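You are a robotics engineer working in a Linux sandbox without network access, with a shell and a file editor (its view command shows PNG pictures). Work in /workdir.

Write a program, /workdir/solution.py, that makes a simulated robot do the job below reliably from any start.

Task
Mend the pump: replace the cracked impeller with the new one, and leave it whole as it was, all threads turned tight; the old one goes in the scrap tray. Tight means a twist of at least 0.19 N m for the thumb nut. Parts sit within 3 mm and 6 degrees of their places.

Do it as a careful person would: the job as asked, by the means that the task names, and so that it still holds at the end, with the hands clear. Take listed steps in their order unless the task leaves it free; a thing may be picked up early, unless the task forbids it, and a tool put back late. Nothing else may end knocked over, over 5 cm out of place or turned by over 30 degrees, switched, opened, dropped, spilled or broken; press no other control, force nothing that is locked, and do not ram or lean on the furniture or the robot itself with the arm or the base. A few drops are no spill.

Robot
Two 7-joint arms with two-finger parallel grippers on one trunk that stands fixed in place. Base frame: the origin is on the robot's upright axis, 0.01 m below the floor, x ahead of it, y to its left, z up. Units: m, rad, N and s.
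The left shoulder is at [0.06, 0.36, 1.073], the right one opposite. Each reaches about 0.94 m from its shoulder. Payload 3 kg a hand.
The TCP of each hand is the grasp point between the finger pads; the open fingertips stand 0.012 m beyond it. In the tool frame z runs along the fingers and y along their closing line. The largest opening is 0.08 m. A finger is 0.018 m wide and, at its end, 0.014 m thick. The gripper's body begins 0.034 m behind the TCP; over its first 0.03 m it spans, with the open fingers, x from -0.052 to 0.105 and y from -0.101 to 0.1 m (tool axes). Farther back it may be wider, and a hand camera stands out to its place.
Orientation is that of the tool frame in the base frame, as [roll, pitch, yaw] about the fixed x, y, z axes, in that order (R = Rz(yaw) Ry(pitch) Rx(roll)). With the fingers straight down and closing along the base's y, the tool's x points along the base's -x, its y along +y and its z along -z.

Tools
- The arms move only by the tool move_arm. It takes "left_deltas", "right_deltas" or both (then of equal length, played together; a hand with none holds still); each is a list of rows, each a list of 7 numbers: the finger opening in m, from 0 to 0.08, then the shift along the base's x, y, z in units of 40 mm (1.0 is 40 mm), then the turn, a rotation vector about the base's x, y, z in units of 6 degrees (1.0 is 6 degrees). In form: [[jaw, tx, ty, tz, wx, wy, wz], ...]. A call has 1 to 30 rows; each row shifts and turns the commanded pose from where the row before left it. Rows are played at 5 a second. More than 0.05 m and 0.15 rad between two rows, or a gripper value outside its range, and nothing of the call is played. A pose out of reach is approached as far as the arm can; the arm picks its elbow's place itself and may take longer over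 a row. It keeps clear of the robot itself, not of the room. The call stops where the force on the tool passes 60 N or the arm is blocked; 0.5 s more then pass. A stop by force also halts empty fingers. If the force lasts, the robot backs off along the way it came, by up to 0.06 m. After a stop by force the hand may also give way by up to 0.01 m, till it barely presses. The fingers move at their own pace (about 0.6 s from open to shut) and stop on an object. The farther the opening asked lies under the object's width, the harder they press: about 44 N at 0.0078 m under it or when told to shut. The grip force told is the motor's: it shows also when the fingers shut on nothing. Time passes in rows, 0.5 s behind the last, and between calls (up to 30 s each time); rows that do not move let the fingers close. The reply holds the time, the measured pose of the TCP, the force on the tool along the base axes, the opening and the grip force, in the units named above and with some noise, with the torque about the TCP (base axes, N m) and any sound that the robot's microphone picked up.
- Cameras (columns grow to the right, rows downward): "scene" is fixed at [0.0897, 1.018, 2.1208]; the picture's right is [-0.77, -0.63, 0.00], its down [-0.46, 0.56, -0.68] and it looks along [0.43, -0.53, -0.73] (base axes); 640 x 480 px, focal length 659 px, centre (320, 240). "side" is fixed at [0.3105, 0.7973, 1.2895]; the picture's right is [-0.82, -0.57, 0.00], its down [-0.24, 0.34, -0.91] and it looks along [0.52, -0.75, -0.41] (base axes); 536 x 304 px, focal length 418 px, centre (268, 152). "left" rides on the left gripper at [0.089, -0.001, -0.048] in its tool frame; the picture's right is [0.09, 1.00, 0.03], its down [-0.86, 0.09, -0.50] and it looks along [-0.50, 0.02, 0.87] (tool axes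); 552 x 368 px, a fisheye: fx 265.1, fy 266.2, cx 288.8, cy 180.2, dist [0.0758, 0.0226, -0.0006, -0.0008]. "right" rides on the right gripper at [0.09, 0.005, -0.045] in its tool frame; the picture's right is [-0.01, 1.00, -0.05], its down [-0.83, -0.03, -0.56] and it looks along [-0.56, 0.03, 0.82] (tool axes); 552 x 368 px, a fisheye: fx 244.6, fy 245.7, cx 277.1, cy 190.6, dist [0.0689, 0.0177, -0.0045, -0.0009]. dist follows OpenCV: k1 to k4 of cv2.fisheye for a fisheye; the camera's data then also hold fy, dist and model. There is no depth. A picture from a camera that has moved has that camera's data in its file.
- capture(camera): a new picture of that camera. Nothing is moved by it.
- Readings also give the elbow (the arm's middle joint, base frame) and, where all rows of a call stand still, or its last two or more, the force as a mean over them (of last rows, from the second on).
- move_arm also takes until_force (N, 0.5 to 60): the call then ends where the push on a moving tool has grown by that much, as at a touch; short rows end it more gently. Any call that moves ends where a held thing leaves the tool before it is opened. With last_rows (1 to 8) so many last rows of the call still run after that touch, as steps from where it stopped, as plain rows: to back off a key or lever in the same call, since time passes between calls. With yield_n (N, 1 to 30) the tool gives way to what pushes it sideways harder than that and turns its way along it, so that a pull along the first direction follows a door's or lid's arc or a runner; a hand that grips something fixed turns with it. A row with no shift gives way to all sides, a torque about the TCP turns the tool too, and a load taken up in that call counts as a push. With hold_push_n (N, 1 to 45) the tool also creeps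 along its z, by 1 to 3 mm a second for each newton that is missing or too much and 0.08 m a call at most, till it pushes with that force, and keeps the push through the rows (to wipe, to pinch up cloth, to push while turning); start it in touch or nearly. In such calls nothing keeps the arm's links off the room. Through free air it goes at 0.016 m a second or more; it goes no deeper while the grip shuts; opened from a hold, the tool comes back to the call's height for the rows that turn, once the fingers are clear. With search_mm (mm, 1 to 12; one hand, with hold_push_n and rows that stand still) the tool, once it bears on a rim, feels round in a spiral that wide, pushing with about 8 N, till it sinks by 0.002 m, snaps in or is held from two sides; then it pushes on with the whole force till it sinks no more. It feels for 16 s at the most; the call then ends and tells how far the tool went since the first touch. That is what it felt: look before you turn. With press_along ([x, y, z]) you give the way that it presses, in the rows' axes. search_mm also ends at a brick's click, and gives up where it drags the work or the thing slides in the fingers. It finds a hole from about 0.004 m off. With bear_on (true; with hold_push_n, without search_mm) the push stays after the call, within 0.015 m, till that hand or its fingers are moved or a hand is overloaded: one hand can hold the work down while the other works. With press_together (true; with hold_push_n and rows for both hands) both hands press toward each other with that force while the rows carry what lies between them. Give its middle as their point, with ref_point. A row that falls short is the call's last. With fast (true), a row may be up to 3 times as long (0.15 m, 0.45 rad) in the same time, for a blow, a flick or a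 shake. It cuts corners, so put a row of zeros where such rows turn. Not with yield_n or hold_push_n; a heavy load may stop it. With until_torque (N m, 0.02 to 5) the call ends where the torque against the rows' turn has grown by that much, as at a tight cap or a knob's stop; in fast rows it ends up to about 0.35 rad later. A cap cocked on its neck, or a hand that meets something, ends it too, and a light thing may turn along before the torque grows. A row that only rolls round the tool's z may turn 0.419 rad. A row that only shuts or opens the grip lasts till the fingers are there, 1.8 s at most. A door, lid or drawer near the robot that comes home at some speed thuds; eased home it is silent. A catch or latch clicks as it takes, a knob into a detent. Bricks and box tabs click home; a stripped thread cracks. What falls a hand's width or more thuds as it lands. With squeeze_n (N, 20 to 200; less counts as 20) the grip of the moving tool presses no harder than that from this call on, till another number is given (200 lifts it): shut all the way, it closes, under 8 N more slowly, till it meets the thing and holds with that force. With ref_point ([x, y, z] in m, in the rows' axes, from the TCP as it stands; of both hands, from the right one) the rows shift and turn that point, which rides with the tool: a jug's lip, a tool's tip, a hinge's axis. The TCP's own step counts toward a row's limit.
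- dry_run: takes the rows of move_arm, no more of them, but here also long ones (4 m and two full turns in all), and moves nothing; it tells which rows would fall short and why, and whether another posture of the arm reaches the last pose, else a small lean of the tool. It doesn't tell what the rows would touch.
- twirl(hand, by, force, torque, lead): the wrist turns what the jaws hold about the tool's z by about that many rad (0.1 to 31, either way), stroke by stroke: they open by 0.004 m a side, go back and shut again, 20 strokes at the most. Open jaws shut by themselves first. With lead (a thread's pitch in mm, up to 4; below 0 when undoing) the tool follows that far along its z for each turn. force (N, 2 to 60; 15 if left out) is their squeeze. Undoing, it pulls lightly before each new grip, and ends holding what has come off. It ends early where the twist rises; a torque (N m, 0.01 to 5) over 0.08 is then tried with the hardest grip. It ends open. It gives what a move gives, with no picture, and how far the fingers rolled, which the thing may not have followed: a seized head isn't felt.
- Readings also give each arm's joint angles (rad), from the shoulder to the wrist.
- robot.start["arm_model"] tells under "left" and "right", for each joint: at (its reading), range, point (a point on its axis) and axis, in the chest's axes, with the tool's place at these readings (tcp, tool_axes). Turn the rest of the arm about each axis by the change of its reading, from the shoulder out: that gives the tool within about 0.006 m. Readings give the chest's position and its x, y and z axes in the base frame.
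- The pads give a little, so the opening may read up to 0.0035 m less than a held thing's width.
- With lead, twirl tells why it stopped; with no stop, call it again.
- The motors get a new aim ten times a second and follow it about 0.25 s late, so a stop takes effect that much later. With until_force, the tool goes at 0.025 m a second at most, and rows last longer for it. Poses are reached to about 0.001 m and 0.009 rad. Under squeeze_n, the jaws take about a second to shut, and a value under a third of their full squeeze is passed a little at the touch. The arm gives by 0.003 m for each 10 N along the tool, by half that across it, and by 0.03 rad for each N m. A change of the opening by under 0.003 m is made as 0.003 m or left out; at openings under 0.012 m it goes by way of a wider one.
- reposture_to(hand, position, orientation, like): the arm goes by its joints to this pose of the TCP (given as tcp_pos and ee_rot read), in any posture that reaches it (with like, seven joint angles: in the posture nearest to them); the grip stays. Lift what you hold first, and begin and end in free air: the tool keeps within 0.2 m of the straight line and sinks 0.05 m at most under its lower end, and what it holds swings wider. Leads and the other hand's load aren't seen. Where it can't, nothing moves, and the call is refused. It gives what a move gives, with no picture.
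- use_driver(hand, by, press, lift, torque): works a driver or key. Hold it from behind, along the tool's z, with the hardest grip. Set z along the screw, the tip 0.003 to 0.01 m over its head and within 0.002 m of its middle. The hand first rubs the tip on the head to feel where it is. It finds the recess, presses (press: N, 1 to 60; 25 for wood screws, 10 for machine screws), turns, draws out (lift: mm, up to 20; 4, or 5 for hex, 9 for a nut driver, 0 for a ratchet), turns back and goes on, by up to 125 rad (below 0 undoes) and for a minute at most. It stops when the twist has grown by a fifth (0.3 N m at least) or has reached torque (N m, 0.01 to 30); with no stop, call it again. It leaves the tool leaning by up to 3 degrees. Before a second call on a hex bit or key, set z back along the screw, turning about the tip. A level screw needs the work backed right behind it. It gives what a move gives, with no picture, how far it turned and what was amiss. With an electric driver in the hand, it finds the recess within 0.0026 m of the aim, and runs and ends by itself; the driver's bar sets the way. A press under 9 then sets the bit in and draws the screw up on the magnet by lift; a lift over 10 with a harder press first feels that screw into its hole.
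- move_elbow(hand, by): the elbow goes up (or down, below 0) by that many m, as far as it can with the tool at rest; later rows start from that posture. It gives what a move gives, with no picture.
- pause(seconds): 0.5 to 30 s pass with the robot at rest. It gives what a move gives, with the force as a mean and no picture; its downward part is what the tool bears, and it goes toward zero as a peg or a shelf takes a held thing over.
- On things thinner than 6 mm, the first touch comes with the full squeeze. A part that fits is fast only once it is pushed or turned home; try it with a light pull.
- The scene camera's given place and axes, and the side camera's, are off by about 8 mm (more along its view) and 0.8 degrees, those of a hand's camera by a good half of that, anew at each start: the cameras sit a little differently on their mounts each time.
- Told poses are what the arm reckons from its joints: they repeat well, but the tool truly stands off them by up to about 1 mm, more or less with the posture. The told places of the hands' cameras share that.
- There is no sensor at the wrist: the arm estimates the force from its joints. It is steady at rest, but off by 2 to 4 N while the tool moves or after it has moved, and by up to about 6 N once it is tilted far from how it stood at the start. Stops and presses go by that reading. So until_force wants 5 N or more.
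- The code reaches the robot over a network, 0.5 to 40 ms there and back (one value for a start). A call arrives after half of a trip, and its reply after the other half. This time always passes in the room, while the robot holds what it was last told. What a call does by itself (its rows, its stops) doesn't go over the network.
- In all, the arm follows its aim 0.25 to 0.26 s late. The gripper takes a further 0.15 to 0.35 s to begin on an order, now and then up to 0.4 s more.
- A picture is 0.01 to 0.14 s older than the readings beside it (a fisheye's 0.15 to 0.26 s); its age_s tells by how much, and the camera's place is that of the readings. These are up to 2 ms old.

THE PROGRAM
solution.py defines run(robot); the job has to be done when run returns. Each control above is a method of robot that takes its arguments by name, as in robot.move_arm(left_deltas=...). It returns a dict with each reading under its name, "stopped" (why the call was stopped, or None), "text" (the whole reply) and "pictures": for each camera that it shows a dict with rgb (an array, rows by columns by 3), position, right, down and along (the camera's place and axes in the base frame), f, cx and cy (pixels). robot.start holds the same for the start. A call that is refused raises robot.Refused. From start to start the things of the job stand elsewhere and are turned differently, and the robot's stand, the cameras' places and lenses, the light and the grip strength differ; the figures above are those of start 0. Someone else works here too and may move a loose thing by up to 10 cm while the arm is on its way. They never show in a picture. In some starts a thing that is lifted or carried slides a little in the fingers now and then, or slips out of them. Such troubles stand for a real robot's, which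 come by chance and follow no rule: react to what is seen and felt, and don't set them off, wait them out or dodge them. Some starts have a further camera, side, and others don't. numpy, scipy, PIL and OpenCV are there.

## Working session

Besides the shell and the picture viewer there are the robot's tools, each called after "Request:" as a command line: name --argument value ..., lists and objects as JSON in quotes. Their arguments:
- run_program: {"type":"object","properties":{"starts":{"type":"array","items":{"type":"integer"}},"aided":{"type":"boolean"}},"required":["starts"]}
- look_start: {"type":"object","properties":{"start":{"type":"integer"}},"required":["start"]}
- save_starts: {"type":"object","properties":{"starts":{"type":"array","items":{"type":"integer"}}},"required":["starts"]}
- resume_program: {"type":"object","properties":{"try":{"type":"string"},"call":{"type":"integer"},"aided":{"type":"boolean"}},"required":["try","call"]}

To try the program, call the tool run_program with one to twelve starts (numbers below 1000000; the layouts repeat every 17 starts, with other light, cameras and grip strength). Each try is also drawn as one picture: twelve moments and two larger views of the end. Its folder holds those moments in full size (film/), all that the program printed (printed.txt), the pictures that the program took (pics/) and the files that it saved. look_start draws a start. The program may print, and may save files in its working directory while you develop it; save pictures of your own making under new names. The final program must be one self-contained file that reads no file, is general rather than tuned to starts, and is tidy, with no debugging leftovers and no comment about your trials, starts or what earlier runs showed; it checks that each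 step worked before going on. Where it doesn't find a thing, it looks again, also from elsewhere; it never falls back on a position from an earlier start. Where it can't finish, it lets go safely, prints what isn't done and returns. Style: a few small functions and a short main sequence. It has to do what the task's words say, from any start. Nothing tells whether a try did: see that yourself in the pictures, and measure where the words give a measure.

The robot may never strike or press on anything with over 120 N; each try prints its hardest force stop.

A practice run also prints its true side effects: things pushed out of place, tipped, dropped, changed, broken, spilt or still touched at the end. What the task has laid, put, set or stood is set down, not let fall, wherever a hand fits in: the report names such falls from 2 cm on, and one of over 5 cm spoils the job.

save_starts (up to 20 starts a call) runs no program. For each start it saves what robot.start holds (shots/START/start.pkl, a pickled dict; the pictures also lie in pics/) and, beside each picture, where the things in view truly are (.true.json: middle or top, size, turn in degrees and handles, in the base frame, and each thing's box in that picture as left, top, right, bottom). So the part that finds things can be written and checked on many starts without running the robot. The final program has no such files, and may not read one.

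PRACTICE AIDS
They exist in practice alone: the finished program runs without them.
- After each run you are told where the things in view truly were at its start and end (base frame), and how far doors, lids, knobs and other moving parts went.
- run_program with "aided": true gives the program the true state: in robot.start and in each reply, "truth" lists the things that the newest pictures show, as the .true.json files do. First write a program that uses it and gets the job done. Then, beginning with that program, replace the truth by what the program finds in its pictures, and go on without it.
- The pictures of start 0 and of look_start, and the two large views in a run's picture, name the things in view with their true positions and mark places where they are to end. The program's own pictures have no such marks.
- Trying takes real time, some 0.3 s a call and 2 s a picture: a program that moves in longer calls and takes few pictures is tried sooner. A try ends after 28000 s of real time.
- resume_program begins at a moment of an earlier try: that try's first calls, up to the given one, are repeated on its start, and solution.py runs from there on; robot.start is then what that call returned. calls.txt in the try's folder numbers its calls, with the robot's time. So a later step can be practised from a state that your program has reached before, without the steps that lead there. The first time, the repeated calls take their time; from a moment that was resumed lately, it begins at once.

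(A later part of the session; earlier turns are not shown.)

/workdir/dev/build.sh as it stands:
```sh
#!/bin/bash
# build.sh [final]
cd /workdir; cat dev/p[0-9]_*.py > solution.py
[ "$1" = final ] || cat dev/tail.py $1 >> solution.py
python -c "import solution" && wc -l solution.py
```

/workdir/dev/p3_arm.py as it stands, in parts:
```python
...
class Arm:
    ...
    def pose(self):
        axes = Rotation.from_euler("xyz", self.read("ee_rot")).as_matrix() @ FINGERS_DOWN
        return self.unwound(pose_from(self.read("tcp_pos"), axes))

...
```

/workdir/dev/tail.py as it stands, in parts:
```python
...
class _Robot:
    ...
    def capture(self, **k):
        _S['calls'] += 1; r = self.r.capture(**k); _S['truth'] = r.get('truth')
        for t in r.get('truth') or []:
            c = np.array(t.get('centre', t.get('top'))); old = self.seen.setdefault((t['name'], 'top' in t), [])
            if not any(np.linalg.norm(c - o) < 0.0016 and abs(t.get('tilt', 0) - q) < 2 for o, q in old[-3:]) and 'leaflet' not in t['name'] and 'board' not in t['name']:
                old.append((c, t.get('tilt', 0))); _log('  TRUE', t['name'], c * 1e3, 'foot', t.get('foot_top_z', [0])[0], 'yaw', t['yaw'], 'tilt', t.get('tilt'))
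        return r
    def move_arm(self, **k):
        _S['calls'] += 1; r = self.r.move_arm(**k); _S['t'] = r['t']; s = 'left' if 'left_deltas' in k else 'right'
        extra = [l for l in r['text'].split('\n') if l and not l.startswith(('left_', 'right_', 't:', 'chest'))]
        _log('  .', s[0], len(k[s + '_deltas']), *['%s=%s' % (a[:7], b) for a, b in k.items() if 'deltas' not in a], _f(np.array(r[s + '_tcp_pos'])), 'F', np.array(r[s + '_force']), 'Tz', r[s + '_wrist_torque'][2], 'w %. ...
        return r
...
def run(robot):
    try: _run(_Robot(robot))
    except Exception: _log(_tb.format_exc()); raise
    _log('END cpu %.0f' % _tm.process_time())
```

```bash
cd /workdir && sed -i "s/'yaw', t\['yaw'\]/'yaw', t.get('yaw')/; s/ and 'leaflet' not in t\['name'\] and 'board' not in t\['name'\]:/ and not any(w in t['name'] for w in ('leaflet','board','shirt','basin')):/; s/except Exception: _log(_tb.format_exc()); raise/except Exception as e: _log(_tb.format_exc()); print('CRASH', repr(e))/" dev/tail.py; wc -l dev/p?_*.py; cut -c1-230 runs/011_start8/log.txt | sed -n '1,140p' | grep -v "TRUE" | cut -c1-200
```

```text
   85 dev/p1_motion.py
  236 dev/p2_vision.py
  109 dev/p3_arm.py
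  250 dev/p4_bench.py
  166 dev/p5_handling.py
  251 dev/p6_job.py
 1097 total
   0    0.0  take_stock 
   0    0.0   survey 
   1    4.6      . l 20 [420.2 479.2 1162.5] F [ 1.3  1.3 -0.7] Tz -0.05 w 79.9 0.1 left joints allow a turn about the tool's z of: [4.363, -3.491]
   2    7.1      . r 10 [600.2 -240.0 1163.0] F [ 0.   0.4 -0.1] Tz -0.06 w 79.9 0.1 right joints allow a turn about the tool's z of: [1.745, -3.84]
   4   10.5      . r 14 [420.3 -480.3 1163.1] F [ 0.8  1.7 -0.8] Tz -0.11 w 79.9 0.2 right joints allow a turn about the tool's z of: [3.491, -4.363]
   5   13.8      . l 14 [600.7 239.9 1163.2] F [1.1 1.8 0.2] Tz 0.02 w 79.9 0.0 left joints allow a turn about the tool's z of: [3.84, -1.745]
   6   13.8    sightings pump v1 (([762.0 -113.8 897.6 | 0.0 0.0 -65.5] 0.7741) ([762.9 -113.3 896.4 | 0.0 0.0 -65.5] 0.768))
   6   13.8    sightings pump v2 (([766.7 -87.0 884.9 | 0.0 0.0 -65.7] 0.7131) ([762.6 -81.6 890.2 | 0.0 0.0 -65.5] 0.7097))
   6   13.8   calibrate right (0.05 0.05 0.05 0)
   7   25.7      . l 14 [420.2 479.8 1162.8] F [ 2.4  0.7 -1.3] Tz -0.06 w 79.9 0.1 left joints allow a turn about the tool's z of: [4.363, -3.491]
   8   30.3      . r 20 [761.9 -113.4 1034.1] F [-0.3  0.9 -0.1] Tz -0.11 w 79.9 0.0 right joints allow a turn about the tool's z of: [2.443, -3.665]
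   9   30.3    sightings pump v3 (([774.3 -112.7 889.9 | 0.0 0.0 -65.2] 0.8717) ([774.3 -112.7 890.0 | 0.0 0.0 -65.2] 0.8696))
  10   34.3      . r 13 [775.5 -86.9 974.3] F [-0.7  0.4  0. ] Tz 0.02 w 79.9 0.1 right joints allow a turn about the tool's z of: [1.396, -4.712]
  11   34.3    sightings pump v4 (([772.2 -102.5 886.7 | 0.0 0.0 -65.2] 0.8709) ([769.6 -100.2 889.5 | 0.0 0.0 -65.0] 0.3725))
  12   38.4      . r 14 [785.7 -145.6 973.7] F [-0.3  0.3 -0.6] Tz -0.12 w 79.9 0.0 right joints allow a turn about the tool's z of: [2.618, -3.491]
  13   38.4    sightings pump v5 (([776.8 -115.6 886.9 | 0.0 0.0 -65.3] 0.812) ([775.7 -117.7 888.8 | 0.0 0.0 -65.7] 0.5405))
  14   42.3      . r 13 [762.4 -113.4 964.1] F [-0.5  1.1 -0.7] Tz -0.01 w 79.9 0.0 right joints allow a turn about the tool's z of: [3.491, -2.618]
  15   42.3    sightings pump v6 (([785.4 -114.8 885.9 | 0.0 0.0 -65.0] 0.8354) ([784.8 -120.7 890.4 | 0.0 0.0 -66.1] 0.2787))
  16   46.1      . r 12 [762.3 -113.9 1013.8] F [-1.6 -0.1 -0.9] Tz -0.12 w 79.9 0.0 right joints allow a turn about the tool's z of: [4.363, -1.745]
  17   46.1    sightings pump v7 (([790.6 -109.5 888.6 | 0.0 0.0 -65.1] 0.8744) ([790.6 -109.5 888.7 | 0.0 0.0 -65.1] 0.8739))
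  17   46.1   feel_height right
  18   52.9      . r 22 [782.7 -104.9 957.4] F [ 0.  -0.1  0.7] Tz -0.05 w 19.7 0.0 right joints allow a turn about the tool's z of: [2.269, -3.84]
  19   57.4       . r 23 until_f=6 [782.5 -105.1 926.0] F [0.3 0.9 0.2] Tz 0.01 w 19.7 0.1 right joints allow a turn about the tool's z of: [2.269, -3.84] / stopped in row 20 (right hand): the force o
  19   57.4    lower right 0.9319 0.018 -> -0.005898
  20   59.9     . r 10 [730.6 -77.5 1094.0] F [ 0.2 -0.9 -1. ] Tz -0.07 w 79.9 0.2 right joints allow a turn about the tool's z of: [1.745, -4.189]
  21   59.9   locate right new impeller
  22   59.9    sightings new impeller v9 (([692.4 -248.5 792.4 | 0.3 -0.1 -0.2] 0.7375) ([850.8 -120.0 797.7 | -0.4 -2.5 -0.0] 0.2533))
  23   63.2      . r 12 [692.6 -248.8 957.7] F [ 0.   1.7 -0.9] Tz -0.11 w 79.9 0.1 right joints allow a turn about the tool's z of: [2.618, -4.189]
  24   63.2     fit (v10) [692.5 -247.6 793.7 | -0.1 -0.1 -0.0] d [0.1 0.9 1.3] L 0.75
  24   63.2    recognised new impeller [692.4 -248.5 792.4 | 0.3 -0.1 -0.2] (v10) -> True
  24   63.2   locate right scrap tray
  25   63.2    sightings scrap tray v11 (([810.7 -290.6 794.1 | 0.0 0.0 -40.6] 0.9819))
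  26   65.7      . r 9 [810.9 -290.4 957.5] F [ 0.   1.2 -0.1] Tz -0.03 w 79.9 0.1 right joints allow a turn about the tool's z of: [2.269, -3.84]
  27   65.7     sightings scrap tray v12 (([811.3 -290.7 794.1 | 0.0 0.0 -39.8] 0.9898))
  27   65.7    recognised scrap tray [810.7 -290.6 794.1 | 0.0 0.0 -40.6] (v12) -> True
  27   65.7  shift_pump [0.0 0.0 0.0]
  27   65.7  put_aside nut
  27   65.7   take_off nut
  27   65.7    seen_seated nut
  27   65.7     look_at_pump [-55.2 0.0 6.0]
  28   71.5        . r 26 [750.2 -52.2 957.7] F [ 0.  -0.7 -0.4] Tz -0.06 w 79.9 0.0 right joints allow a turn about the tool's z of: [4.538, -1.571]
  29   71.5       fit (v13) [782.6 -105.0 875.0 | 0.0 0.0 -65.4] d [0.1 0.0 0.0] L 0.90
  29   71.5      recognised pump [782.5 -105.0 875.0 | 0.0 0.0 -65.3] (v13) -> True
  29   71.5     fit (v13) [759.7 -54.9 881.1 | 0.0 0.0 -65.4] d [0.1 -0.1 0.0] L 0.88
  30   73.9      . r 6 [759.3 -54.6 927.4] F [-0.5  0.1 -0.6] Tz -0.12 w 35.4 0.1 right joints allow a turn about the tool's z of: [4.712, -1.571]
  30   73.9    close_on right nut [759.7 -54.9 897.5 | 0.0 0.0 161.6]
  31   74.8       . r 2 [759.4 -54.6 927.6] F [-0.4  0.1 -0.6] Tz -0.12 w 35.4 0.1 right joints allow a turn about the tool's z of: [4.712, -1.571]
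  32   75.8       . r 2 [760.1 -55.0 926.6] F [-0.2  0.6 -0.9] Tz -0.11 w 35.4 0.0 right joints allow a turn about the tool's z of: [4.712, -1.571]
  33   76.7       . r 2 [760.0 -54.6 927.8] F [-0.3  0.4 -0.4] Tz -0.11 w 35.4 0.1 right joints allow a turn about the tool's z of: [4.712, -1.571]
  34   77.7       . r 2 [759.5 -54.9 927.5] F [ 0.4  0.5 -0.4] Tz -0.07 w 35.4 0.0 right joints allow a turn about the tool's z of: [4.712, -1.571]
  35   81.6        . r 17 until_f=6 [759.3 -54.9 897.0] F [ 0.3 -0.4 -0.5] Tz 0.09 w 35.4 0.1 right joints allow a turn about the tool's z of: [4.712, -1.571]
  35   81.6     lower right 0.8975 0 -> -0.0005086
  36   82.5       . r 2 [759.3 -54.9 897.2] F [ 0.4 -0.4 -0.4] Tz 0.09 w 35.4 0.1 right joints allow a turn about the tool's z of: [4.712, -1.571]
  37   83.4       . r 2 [759.3 -54.9 897.2] F [ 0.4 -0.3 -0.4] Tz 0.09 w 35.4 0.1 right joints allow a turn about the tool's z of: [4.712, -1.571]
  38   84.4       . r 2 [760.1 -54.9 897.3] F [ 0.7 -0.4 -0.4] Tz 0.07 w 35.4 0.0 right joints allow a turn about the tool's z of: [4.712, -1.571]
  39   85.3       . r 2 [760.2 -55.0 897.4] F [ 0.3 -0.1 -0.7] Tz 0.09 w 35.4 0.1 right joints allow a turn about the tool's z of: [4.712, -1.571]
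  40   86.2       . r 2 [760.2 -55.0 897.3] F [ 0.3 -0.2 -0.7] Tz 0.08 w 35.4 0.0 right joints allow a turn about the tool's z of: [4.712, -1.571]
  41   87.4       . r 1 squeeze=200 [759.6 -54.7 897.9] F [ 1.7  1.8 -0.8] Tz 0.19 w 25.5 54.7 right joints allow a turn about the tool's z of: [4.712, -1.571]
  41   87.4    unscrew right nut
  42   97.3       . r 30 squeeze=200 [759.4 -54.5 898.3] F [0.9 1.4 0.4] Tz -0.03 w 25.8 55.2 right joints allow a turn about the tool's z of: [4.712, -1.571]
  43   98.4        . r 3 [759.4 -54.5 898.3] F [ 1.3  1.5 -7.3] Tz -0.02 w 25.8 55.3 right joints allow a turn about the tool's z of: [4.712, -1.571]
  44   99.6        . r 3 [759.4 -54.5 898.3] F [-0.2  0.6 -0.1] Tz -0.02 w 25.8 55.1 right joints allow a turn about the tool's z of: [4.712, -1.571]
  44   99.6     comes_free right -> False
  45  109.1       . r 30 squeeze=200 [759.4 -54.5 899.8] F [-0.9  0.9  1.4] Tz -0.26 w 25.8 54.6 right joints allow a turn about the tool's z of: [4.712, -1.571]
  46  110.2        . r 3 [759.4 -54.5 899.8] F [ 0.4  1.3 -5.8] Tz -0.24 w 25.8 55.2 right joints allow a turn about the tool's z of: [4.712, -1.571]
  47  111.4        . r 3 [759.4 -54.5 899.8] F [-0.7  0.7 -1.1] Tz -0.24 w 25.8 55.1 right joints allow a turn about the tool's z of: [4.712, -1.571]
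  47  111.4     comes_free right -> False
  48  121.1       . r 30 squeeze=200 [759.6 -54.5 900.2] F [ 1.3  1.4 -0.8] Tz -0.1 w 25.5 55.1 right joints allow a turn about the tool's z of: [4.712, -1.571]
  49  122.2        . r 3 [759.6 -54.5 900.3] F [ 1.7  1.5 -7.9] Tz -0.06 w 25.5 55.3 right joints allow a turn about the tool's z of: [4.712, -1.571]
  50  123.4        . r 3 [759.6 -54.5 900.2] F [ 0.2  0.7 -0.9] Tz -0.07 w 25.5 54.9 right joints allow a turn about the tool's z of: [4.712, -1.571]
  50  123.4     comes_free right -> False
  51  132.7       . r 30 squeeze=200 [759.8 -54.7 901.1] F [ 0.1  1.3 -0.3] Tz -0.1 w 25.8 55.1 right joints allow a turn about the tool's z of: [4.712, -1.571]
  52  133.8        . r 3 [759.8 -54.7 901.1] F [ 0.3  1.2 -7.6] Tz -0.07 w 25.8 54.7 right joints allow a turn about the tool's z of: [4.712, -1.571]
  53  135.0        . r 3 [759.8 -54.7 901.1] F [-1.1  0.4 -0.3] Tz -0.07 w 25.8 54.5 right joints allow a turn about the tool's z of: [4.712, -1.571]
  53  135.0     comes_free right -> False
  54  145.1       . r 30 squeeze=200 [759.7 -54.4 901.7] F [0.4 0.8 0.2] Tz -0.03 w 25.5 54.9 right joints allow a turn about the tool's z of: [4.712, -1.571]
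  55  146.2        . r 3 [759.7 -54.5 901.7] F [ 0.9  1.  -7.3] Tz -0.02 w 25.5 54.9 right joints allow a turn about the tool's z of: [4.712, -1.571]
  56  147.4        . r 3 [759.7 -54.4 901.7] F [-0.9  0.2 -0.3] Tz -0.03 w 25.5 55.0 right joints allow a turn about the tool's z of: [4.712, -1.571]
  56  147.4     comes_free right -> False
  57  156.5       . r 30 squeeze=200 [759.4 -54.3 902.8] F [-2.9  0.6 -0.7] Tz 0.06 w 25.5 54.7 right joints allow a turn about the tool's z of: [4.712, -1.571]
  58  157.7        . r 3 [759.4 -54.3 902.8] F [-0.1  0.7 -8.8] Tz 0.1 w 25.5 54.9 right joints allow a turn about the tool's z of: [4.712, -1.571]
  59  158.8        . r 3 [759.4 -54.3 902.8] F [-1.2 -0.4 -1.6] Tz 0.1 w 25.5 55.6 right joints allow a turn about the tool's z of: [4.712, -1.571]
  59  158.8     comes_free right -> False
  60  168.9       . r 30 squeeze=200 [760.1 -54.4 903.6] F [-0.5  0.3 -0.8] Tz -0.06 w 25.8 55.4 right joints allow a turn about the tool's z of: [4.712, -1.571]
  61  170.1        . r 3 [760.1 -54.4 903.6] F [ 0.2  0.6 -7.8] Tz -0.04 w 25.8 54.8 right joints allow a turn about the tool's z of: [4.712, -1.571]
  62  171.2        . r 3 [760.1 -54.4 903.6] F [-1.3 -0.2 -0.7] Tz -0.04 w 25.8 54.8 right joints allow a turn about the tool's z of: [4.712, -1.571]
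  62  171.2     comes_free right -> False
  63  181.1       . r 30 squeeze=200 [760.4 -54.3 903.7] F [ 3.4  0.2 -0.2] Tz -0.06 w 25.5 55.2 right joints allow a turn about the tool's z of: [4.712, -1.571]
  64  182.3        . r 3 [760.4 -54.3 903.7] F [ 4.7  0.5 -4.9] Tz -0.06 w 25.5 55.1 right joints allow a turn about the tool's z of: [4.712, -1.571]
  65  183.4        . r 3 [760.4 -54.4 903.7] F [ 0.4 -0.1 -0.1] Tz -0.06 w 25.5 54.6 right joints allow a turn about the tool's z of: [4.712, -1.571]
  65  183.4     comes_free right -> False
  66  193.5       . r 30 squeeze=200 [759.8 -54.5 904.9] F [-0.7  0.7 -0.6] Tz -0.07 w 25.8 55.1 right joints allow a turn about the tool's z of: [4.712, -1.571]
  67  194.7        . r 3 [759.9 -54.7 907.4] F [-0.9  0.8 -1.5] Tz -0.04 w 25.8 55.0 right joints allow a turn about the tool's z of: [4.712, -1.571]
  68  196.2        . r 5 until_f=8 [759.7 -54.5 915.0] F [ 0.5 -0.2 -2.1] Tz -0.05 w 25.8 54.9 right joints allow a turn about the tool's z of: [4.712, -1.571]
  68  196.2     comes_free right -> True
  69  197.3      . r 3 [759.6 -54.5 924.9] F [-0.4  0.6 -2.3] Tz -0.09 w 25.8 55.4 right joints allow a turn about the tool's z of: [4.712, -1.571]
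  69  197.3    check_hold right
  70  197.3     fit (v14) [759.9 -54.3 908.0 | -0.1 -0.5 -65.2] d [0.1 0.4 -0.1] L 0.88
  70  197.3   free_places nut (right) -> ([685.9 -161.9 794.1 | 0.0 0.0 -99.5] [625.9 -111.9 784.1 | 0.0 0.0 -99.5] [605.9 -81.9 784.1 | 0.0 0.0 -99.5] [605.9 -41.9 784.1 | 0.0 0.0 -99.5])
  70  197.3   set_down right ([685.9 -161.9 794.1 | 0.0 0.0 -99.5] [625.9 -111.9 784.1 | 0.0 0.0 -99.5] [605.9 -81.9 784.1 | 0.0 0.0 -99.5] [605.9 -41.9 784.1 | 0.0 0.0 -99.5])
  71  199.5      . r 27 [715.5 -73.9 947.7] F [-0.2  0.5 -0.7] Tz -0.16 w 0.0 41.9 right joints allow a turn about the tool's z of: [3.84, -2.443] / stopped in row 9 (right hand): the held thing left 
  71  199.5    !! TROUBLE the right arm was stopped on its way
  71  199.5  free_hands 
  71  199.5   free_places nut (right) -> ([685.9 -161.9 794.1 | 0.0 0.0 -99.5] [625.9 -111.9 784.1 | 0.0 0.0 -99.5] [605.9 -81.9 784.1 | 0.0 0.0 -99.5] [605.9 -41.9 784.1 | 0.0 0.0 -99.5])
  71  199.5   set_down right ([685.9 -161.9 794.1 | 0.0 0.0 -99.5] [625.9 -111.9 784.1 | 0.0 0.0 -99.5] [605.9 -81.9 784.1 | 0.0 0.0 -99.5] [605.9 -41.9 784.1 | 0.0 0.0 -99.5])
  72  204.3      . r 21 [625.8 -112.0 840.8] F [-0.7  0.4  0.3] Tz -0.13 w 0.0 41.8 right joints allow a turn about the tool's z of: [2.618, -4.189]
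  72  204.3    check_hold right
  72  204.3     !! TROUBLE the nut slipped out
  73  205.4     . r 1 squeeze=200 [625.9 -112.1 840.9] F [-0.6  0.4  0.3] Tz -0.13 w 8.2 0.0 right joints allow a turn about the tool's z of: [2.618, -4.189]
  74  208.4     . r 12 [625.9 -112.2 947.4] F [ 0.3  1.3 -1.8] Tz -0.05 w 8.2 0.1 right joints allow a turn about the tool's z of: [2.094, -4.189]
  75  209.1     . l 1 squeeze=200 [420.6 479.4 1162.5] F [ 1.9  1.7 -1.8] Tz 0.01 w 79.9 0.0 left joints allow a turn about the tool's z of: [4.363, -3.491]
  76  210.0     . l 2 [420.6 479.4 1162.5] F [ 2.1  1.7 -1.6] Tz 0.0 w 79.9 0.1 left joints allow a turn about the tool's z of: [4.363, -3.491]
  76  210.0  put_aside nut
  76  210.0   locate right nut
  77  210.0    sightings nut v15 (([860.1 -19.6 793.8 | -0.1 -1.1 -0.0] 0.3212))
  78  213.1      . r 11 [792.7 -48.4 957.2] F [-0.2  0.6 -0.2] Tz -0.19 w 8.2 0.1 right joints allow a turn about the tool's z of: [2.094, -3.84]
  79  213.1     fit (v16) [858.6 -20.7 793.3 | 0.1 -1.3 -0.0] d [-1.5 -1.1 -0.5] L 0.00
  79  213.1    recognised nut [860.1 -19.6 793.8 | -0.1 -1.1 -0.0] (v16) -> False
  80  216.7      . r 15 [600.4 -240.6 1162.7] F [ 0.9  0.8 -1.5] Tz -0.09 w 8.2 0.0 right joints allow a turn about the tool's z of: [1.745, -3.84]
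  81  216.7    sightings nut v17 (([790.8 -18.2 792.7 | -0.6 0.4 -0.2] 0.3913) ([893.1 -129.9 790.7 | 0.5 -1.3 0.0] 0.3828))
  82  220.5      . r 15 [781.2 -22.8 958.0] F [-0.1  1.1 -0.9] Tz -0.03 w 8.2 0.1 right joints allow a turn about the tool's z of: [2.094, -3.84]
  83  220.5     fit (v18) [793.7 -20.5 793.2 | -0.4 0.6 -0.3] d [2.9 -2.3 0.5] L 0.00
  83  220.5     fit (v18) [757.8 -72.3 791.7 | -0.1 0.1 -0.0] d [1.1 -0.0 0.2] L 0.09
  83  220.5     fit (v18) [756.6 -72.3 791.6 | -14.3 0.1 -0.4] d [-0.2 -0.1 0.0] L 0.11
  83  220.5     fit (v18) [755.9 -73.4 791.5 | -7.0 -12.5 -0.2] d [-0.9 -1.2 -0.0] L 0.06
  83  220.5     fit (v18) [757.6 -72.5 791.6 | 7.2 -12.3 -0.1] d [0.8 -0.3 0.1] L 0.05
  83  220.5     fit (v18) [758.7 -72.8 791.8 | 14.3 0.2 -0.0] d [1.9 -0.6 0.3] L 0.10
  83  220.5     fit (v18) [756.6 -73.9 791.6 | 7.3 12.4 -0.5] d [-0.2 -1.7 0.1] L 0.10
  83  220.5     fit (v18) [755.9 -73.7 791.5 | -7.1 12.4 -0.3] d [-0.8 -1.5 -0.0] L 0.12
  83  220.5    recognised nut [790.8 -18.2 792.7 | -0.6 0.4 -0.2] (v18) -> False
```

```bash
cd /workdir && grep -h "held thing" runs/011_start8/log.txt | cut -c150-; grep -h "stopped in" runs/011_start8/log.txt | head -1 | cut -c150-; sed -i "s/('left_', 'right_', 't:', 'chest')/('left_', 'right_', 't:', 'chest', 'left joints', 'right joints')/" dev/tail.py; dev/build.sh; sed -n '/shift_pump/,/put_aside/p' runs/011_start4/log.txt | cut -c1-130; sed -n '/locate/,/shift_pump/p' runs/011_start1/log.txt | cut -c1-130
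```

```text
stopped in row 9 (right hand): the held thing left the tool; the commanded pose is now the measured one
3.84] / stopped in row 20 (right hand): the force on the tool changed by as much as was asked; the commanded pose now lies on the row's line, as far along as the tool got
1173 solution.py
  27   59.0  shift_pump [-34.5 13.1 -0.0]
  27   59.0   seen_seated cover
  27   59.0    look_at_pump [0.0 0.0 0.0]
  28   62.2       . l 13 [796.8 88.2 941.7] F [-0.6  0.1  1.2] Tz -0.07 w 79.9 0.1 left joints allow a turn about the tool's z of:
  29   62.2      fit (v13) [787.8 84.1 859.0 | 0.0 0.0 -69.9] d [0.2 -0.2 0.0] L 0.92
  29   62.2     recognised pump [787.7 84.3 859.0 | 0.0 0.0 -69.8] (v13) -> True
  29   62.2    fit (v13) [787.8 84.1 859.0 | 0.0 0.0 -69.9] d [-0.0 -0.0 0.0] L 0.75
  30   66.8     . l 18 [787.8 84.5 919.2] F [-0.1  0.4 -1.6] Tz 0.2 w 51.0 0.0 left joints allow a turn about the tool's z of: [2.
  30   66.8   close_on left cover [787.8 84.1 889.7 | 0.0 0.0 -69.9]
  31   67.8      . l 2 [787.9 84.5 919.5] F [-0.3  0.4 -1.6] Tz 0.21 w 51.0 0.1 left joints allow a turn about the tool's z of: [2
  32   68.7      . l 2 [787.9 84.5 919.4] F [-0.3  0.4 -1.5] Tz 0.21 w 51.0 0.0 left joints allow a turn about the tool's z of: [2
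  33   69.7      . l 2 [787.9 84.5 919.4] F [-0.1  0.5 -1.7] Tz 0.2 w 51.0 0.0 left joints allow a turn about the tool's z of: [2.
  34   70.6      . l 2 [787.3 82.9 920.4] F [ 0.4  1.3 -0.4] Tz 0.2 w 51.0 0.0 left joints allow a turn about the tool's z of: [2.
  35   71.6      . l 2 [787.8 84.4 919.5] F [ 1.1  0.  -1. ] Tz 0.13 w 51.0 0.1 left joints allow a turn about the tool's z of: [2
  36   75.5       . l 17 until_f=6 [788.3 84.5 889.4] F [-1.   1.2 -1.2] Tz 0.01 w 51.0 0.2 left joints allow a turn about the too
  36   75.5    lower left 0.8897 0 -> -0.0003385
  37   76.4      . l 2 [788.3 84.4 889.5] F [-1.   1.2 -1.1] Tz 0.01 w 51.0 0.0 left joints allow a turn about the tool's z of: [2
  38   77.4      . l 2 [787.5 84.0 889.8] F [-1.2  0.6 -1.1] Tz 0.06 w 51.0 0.1 left joints allow a turn about the tool's z of: [2
  39   79.0      . l 1 squeeze=200 [788.0 84.3 889.9] F [-1.5  0.7 -0.1] Tz 0.11 w 36.7 36.8 left joints allow a turn about the to
  40   83.3     . l 15 [753.1 96.6 898.4] F [  1.2   1.  -19.4] Tz 0.11 w 36.7 36.8 left joints allow a turn about the tool's z of
  41   85.1     . l 6 [753.3 97.2 889.6] F [ -0.1  -0.6 -19.7] Tz 0.27 w 36.7 36.8 left joints allow a turn about the tool's z of:
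  42   87.0     . l 1 squeeze=200 [752.9 96.8 889.6] F [ 1.5  0.7 -0.6] Tz 0.15 w 50.7 0.0 left joints allow a turn about the tool
  43   88.5     . l 5 [752.7 97.2 919.2] F [ 0.2 -0.4 -0.1] Tz 0.1 w 50.7 0.2 left joints allow a turn about the tool's z of: [3.1
  43   88.5  put_aside nut
  21   53.0   locate left new impeller
  22   53.0    sightings new impeller v9 (([650.0 65.6 798.3 | 0.1 0.1 0.1] 0.6915) ([786.4 281.1 799.5 | 2.5 -0.8 -0.0] 0.3749))
  23   56.2      . l 12 [649.8 64.7 958.4] F [-0.2  0.4 -1.9] Tz 0.02 w 79.8 0.0 left joints allow a turn about the tool's z of: [
  24   56.2     fit (v10) [649.1 66.1 799.3 | 0.0 0.1 -0.2] d [-0.9 0.4 1.0] L 0.70
  24   56.2    recognised new impeller [650.0 65.6 798.3 | 0.1 0.1 0.1] (v10) -> True
  24   56.2   locate left scrap tray
  25   56.2    sightings scrap tray v11 (([748.0 51.2 798.3 | 0.0 0.0 4.0] 0.9326))
  26   58.5      . l 8 [747.8 51.0 958.4] F [ 0.2  1.4 -2.6] Tz -0.09 w 79.8 0.1 left joints allow a turn about the tool's z of: [
  27   58.5     sightings scrap tray v12 (([748.8 51.2 798.3 | 0.0 0.0 4.3] 0.9787))
  27   58.5    recognised scrap tray [748.0 51.2 798.3 | 0.0 0.0 4.0] (v12) -> True
  27   58.5  shift_pump [0.0 -0.0 0.0]
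```

Request:
run_program --starts '[1,2,4,3]' --aided true

```text
start 1: the program ran to its end; ended at 799 s after 376 calls; force stops 0; side effects: none; picture: runs/012_start1/film.png
truly, at the start (base frame, m): drain pump middle [0.704, 0.273, 0.847], turned -51.0 degrees; new impeller middle [0.649, 0.066, 0.816], turned 11.0 degrees; pump cover middle [0.7, 0.269, 0.896], turned -51.0 degrees; thumb nut middle [0.667, 0.31, 0.891], turned -51.0 degrees; thumb nut middle [0.732, 0.228, 0.891], turned -51.0 degrees; scrap tray top [0.748, 0.051, 0.802], turned -86.0 degrees; scrap tray middle [0.748, 0.051, 0.811], turned -86.0 degrees; blue work board middle [0.676, 0.241, 0.794], turned -80.0 degrees
truly, at the end (base frame, m): drain pump middle [0.705, 0.274, 0.847], turned -52.0 degrees; new impeller middle [0.701, 0.27, 0.875], turned 105.0 degrees; pump cover middle [0.702, 0.271, 0.896], turned -52.0 degrees; thumb nut middle [0.668, 0.311, 0.891], turned 119.0 degrees; thumb nut middle [0.733, 0.229, 0.891], turned 117.0 degrees; cracked impeller middle [0.75, 0.051, 0.82], turned -123.0 degrees; scrap tray top [0.749, 0.052, 0.802], turned -86.0 degrees
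The pump is mended.

start 2: the program ran to its end; ended at 546 s after 252 calls; force stops 0; side effects: none; picture: runs/012_start2/film.png
truly, at the start (base frame, m): drain pump middle [0.804, 0.262, 0.837], turned -119.0 degrees; new impeller middle [0.655, 0.153, 0.796], turned 49.0 degrees; pump cover middle [0.8, 0.264, 0.886], turned -119.0 degrees; thumb nut middle [0.823, 0.307, 0.881], turned -119.0 degrees; thumb nut middle [0.776, 0.221, 0.881], turned -119.0 degrees; scrap tray top [0.91, 0.036, 0.792], turned 116.0 degrees
truly, at the end (base frame, m): drain pump middle [0.804, 0.261, 0.837], turned -118.0 degrees; new impeller middle [0.655, 0.153, 0.796], turned 49.0 degrees; pump cover middle [0.585, 0.286, 0.797], turned -94.0 degrees; thumb nut middle [0.716, 0.4, 0.796], turned 25.0 degrees; thumb nut middle [0.774, 0.439, 0.796], turned -18.0 degrees; cracked impeller middle [0.676, -0.021, 0.795], turned 144.0 degrees; scrap tray top [0.91, 0.036, 0.792], turned 116.0 degrees
Trouble: the cover sits badly in the fingers.
Trouble: the left arm was stopped on its way.
Trouble: the cover slipped out.
Trouble: the scrap tray can't be found.
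Trouble: the left arm was stopped on its way.
Trouble: the cracked impeller slipped out.
Trouble: the left arm was stopped on its way.
Trouble: the cracked impeller slipped out.
Trouble: the cracked impeller can't be found.
Not done: the cracked impeller can't be found.

start 4: the program ran to its end; ended at 1076 s after 573 calls; force stops 0; side effects: none; picture: runs/012_start4/film.png
truly, at the start (base frame, m): drain pump middle [0.793, 0.087, 0.828], turned -70.0 degrees; new impeller middle [0.745, -0.125, 0.796], turned 33.0 degrees; pump cover middle [0.788, 0.085, 0.878], turned -70.0 degrees; thumb nut middle [0.77, 0.133, 0.873], turned -70.0 degrees; thumb nut middle [0.805, 0.038, 0.873], turned -70.0 degrees; scrap tray top [0.841, -0.166, 0.782], turned -92.0 degrees; scrap tray middle [0.841, -0.166, 0.79], turned -92.0 degrees
truly, at the end (base frame, m): drain pump middle [0.795, 0.087, 0.828], turned -70.0 degrees; new impeller middle [0.79, 0.085, 0.856], turned 53.0 degrees; pump cover middle [0.791, 0.085, 0.878], turned -70.0 degrees; thumb nut middle [0.772, 0.132, 0.873], turned 91.0 degrees; thumb nut middle [0.807, 0.037, 0.873], turned 74.0 degrees; cracked impeller middle [0.835, -0.189, 0.8], turned -108.0 degrees; scrap tray top [0.842, -0.166, 0.782], turned -92.0 degrees
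The pump is mended.

start 3: the program ran to its end; ended at 593 s after 275 calls; force stops 0; side effects: none; picture: runs/012_start3/film.png
truly, at the start (base frame, m): drain pump middle [0.794, 0.102, 0.865], turned -129.0 degrees; new impeller middle [0.634, 0.001, 0.83], turned -56.0 degrees; pump cover middle [0.79, 0.105, 0.917], turned -129.0 degrees; thumb nut middle [0.824, 0.147, 0.911], turned -129.0 degrees; thumb nut middle [0.756, 0.063, 0.911], turned -129.0 degrees; scrap tray top [0.822, -0.082, 0.817], turned -69.0 degrees; scrap tray middle [0.822, -0.082, 0.826], turned -69.0 degrees
truly, at the end (base frame, m): drain pump middle [0.774, 0.109, 0.865], turned -130.0 degrees; new impeller middle [0.544, 0.043, 0.822], turned -13.0 degrees; pump cover middle [0.567, 0.251, 0.824], turned -107.0 degrees; thumb nut middle [0.727, 0.281, 0.822], turned 1.0 degrees; thumb nut middle [0.586, 0.111, 0.812], turned 26.0 degrees; cracked impeller middle [0.83, -0.105, 0.836], turned -68.0 degrees; scrap tray top [0.822, -0.082, 0.817], turned -69.0 degrees; blue work board middle [0.785, 0.138, 0.809], turned -93.0 degrees; scrap tray middle [0.822, -0.082, 0.826], turned -69.0 degrees
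Trouble: the new impeller sits badly in the fingers.
Trouble: the new impeller sits badly in the fingers.
Trouble: the new impeller sits badly in the fingers.
Trouble: the new impeller sits badly in the fingers.
Trouble: the left arm was stopped on its way.
Trouble: the new impeller slipped out.
Trouble: the new impeller can't be found.
Not done: the new impeller can't be found.
```

```bash
cd /workdir; cat > dev/lg.sh <<'E'
#!/bin/bash
# lg.sh dir from to : log lines of calls from..to
awk -v a=$2 -v b=$3 '$1>=a && $1<=b' /workdir/runs/$1/log.txt | sed -E 's/ +/ /g; s/; the commanded pose.*//; s/stopped in row/STOP/; s/the force on the tool changed by as much as was asked/touch/; s/ \| 0.0 0.0 / | /g' | cut -c1-${4:-135}
E
chmod +x dev/lg.sh; grep -n "TROUBLE\|left the tool" runs/012_start[23]/log.txt | sed -E 's/ +/ /g' | cut -c1-130
```

```text
runs/012_start2/log.txt:231: 135 350.8 !! TROUBLE the cover sits badly in the fingers
runs/012_start2/log.txt:235: 136 351.4 . l 10 [584.9 289.8 855.9] F [-0.7 1.3 -1.2] Tz 0.34 w 0.0 45.8 stopped in row 1 (left hand
runs/012_start2/log.txt:236: 136 351.4 !! TROUBLE the left arm was stopped on its way
runs/012_start2/log.txt:241: 137 354.2 !! TROUBLE the cover slipped out
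runs/012_start2/log.txt:356: 199 453.2 !! TROUBLE the scrap tray can't be found
runs/012_start2/log.txt:360: 200 456.7 . l 20 [752.2 88.7 939.4] F [ 1.9 -0.7 0.1] Tz 0.57 w 0.0 46.1 heard: thud / stopped in row
runs/012_start2/log.txt:361: 200 456.7 !! TROUBLE the left arm was stopped on its way
runs/012_start2/log.txt:366: 201 459.0 !! TROUBLE the cracked impeller slipped out
runs/012_start2/log.txt:414: 228 503.5 . l 16 [625.2 -24.0 1106.1] F [-0.7 -0.4 0.1] Tz 0.36 w 0.0 40.4 heard: thud / stopped in r
runs/012_start2/log.txt:415: 228 503.5 !! TROUBLE the left arm was stopped on its way
runs/012_start2/log.txt:421: 229 508.3 !! TROUBLE the cracked impeller slipped out
runs/012_start2/log.txt:460: 248 541.8 !! TROUBLE the cracked impeller can't be found
runs/012_start3/log.txt:396: 224 501.7 !! TROUBLE the new impeller sits badly in the fingers
runs/012_start3/log.txt:404: 226 506.8 !! TROUBLE the new impeller sits badly in the fingers
runs/012_start3/log.txt:411: 228 511.4 !! TROUBLE the new impeller sits badly in the fingers
runs/012_start3/log.txt:418: 230 516.1 !! TROUBLE the new impeller sits badly in the fingers
runs/012_start3/log.txt:460: 247 545.6 . l 13 [571.5 -4.0 1162.6] F [-0.2 -0.3 1.6] Tz -0.15 w 0.0 30.8 heard: thud / stopped in r
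runs/012_start3/log.txt:461: 247 545.6 !! TROUBLE the left arm was stopped on its way
runs/012_start3/log.txt:467: 248 550.4 !! TROUBLE the new impeller slipped out
runs/012_start3/log.txt:527: 271 588.5 !! TROUBLE the new impeller can't be found
```

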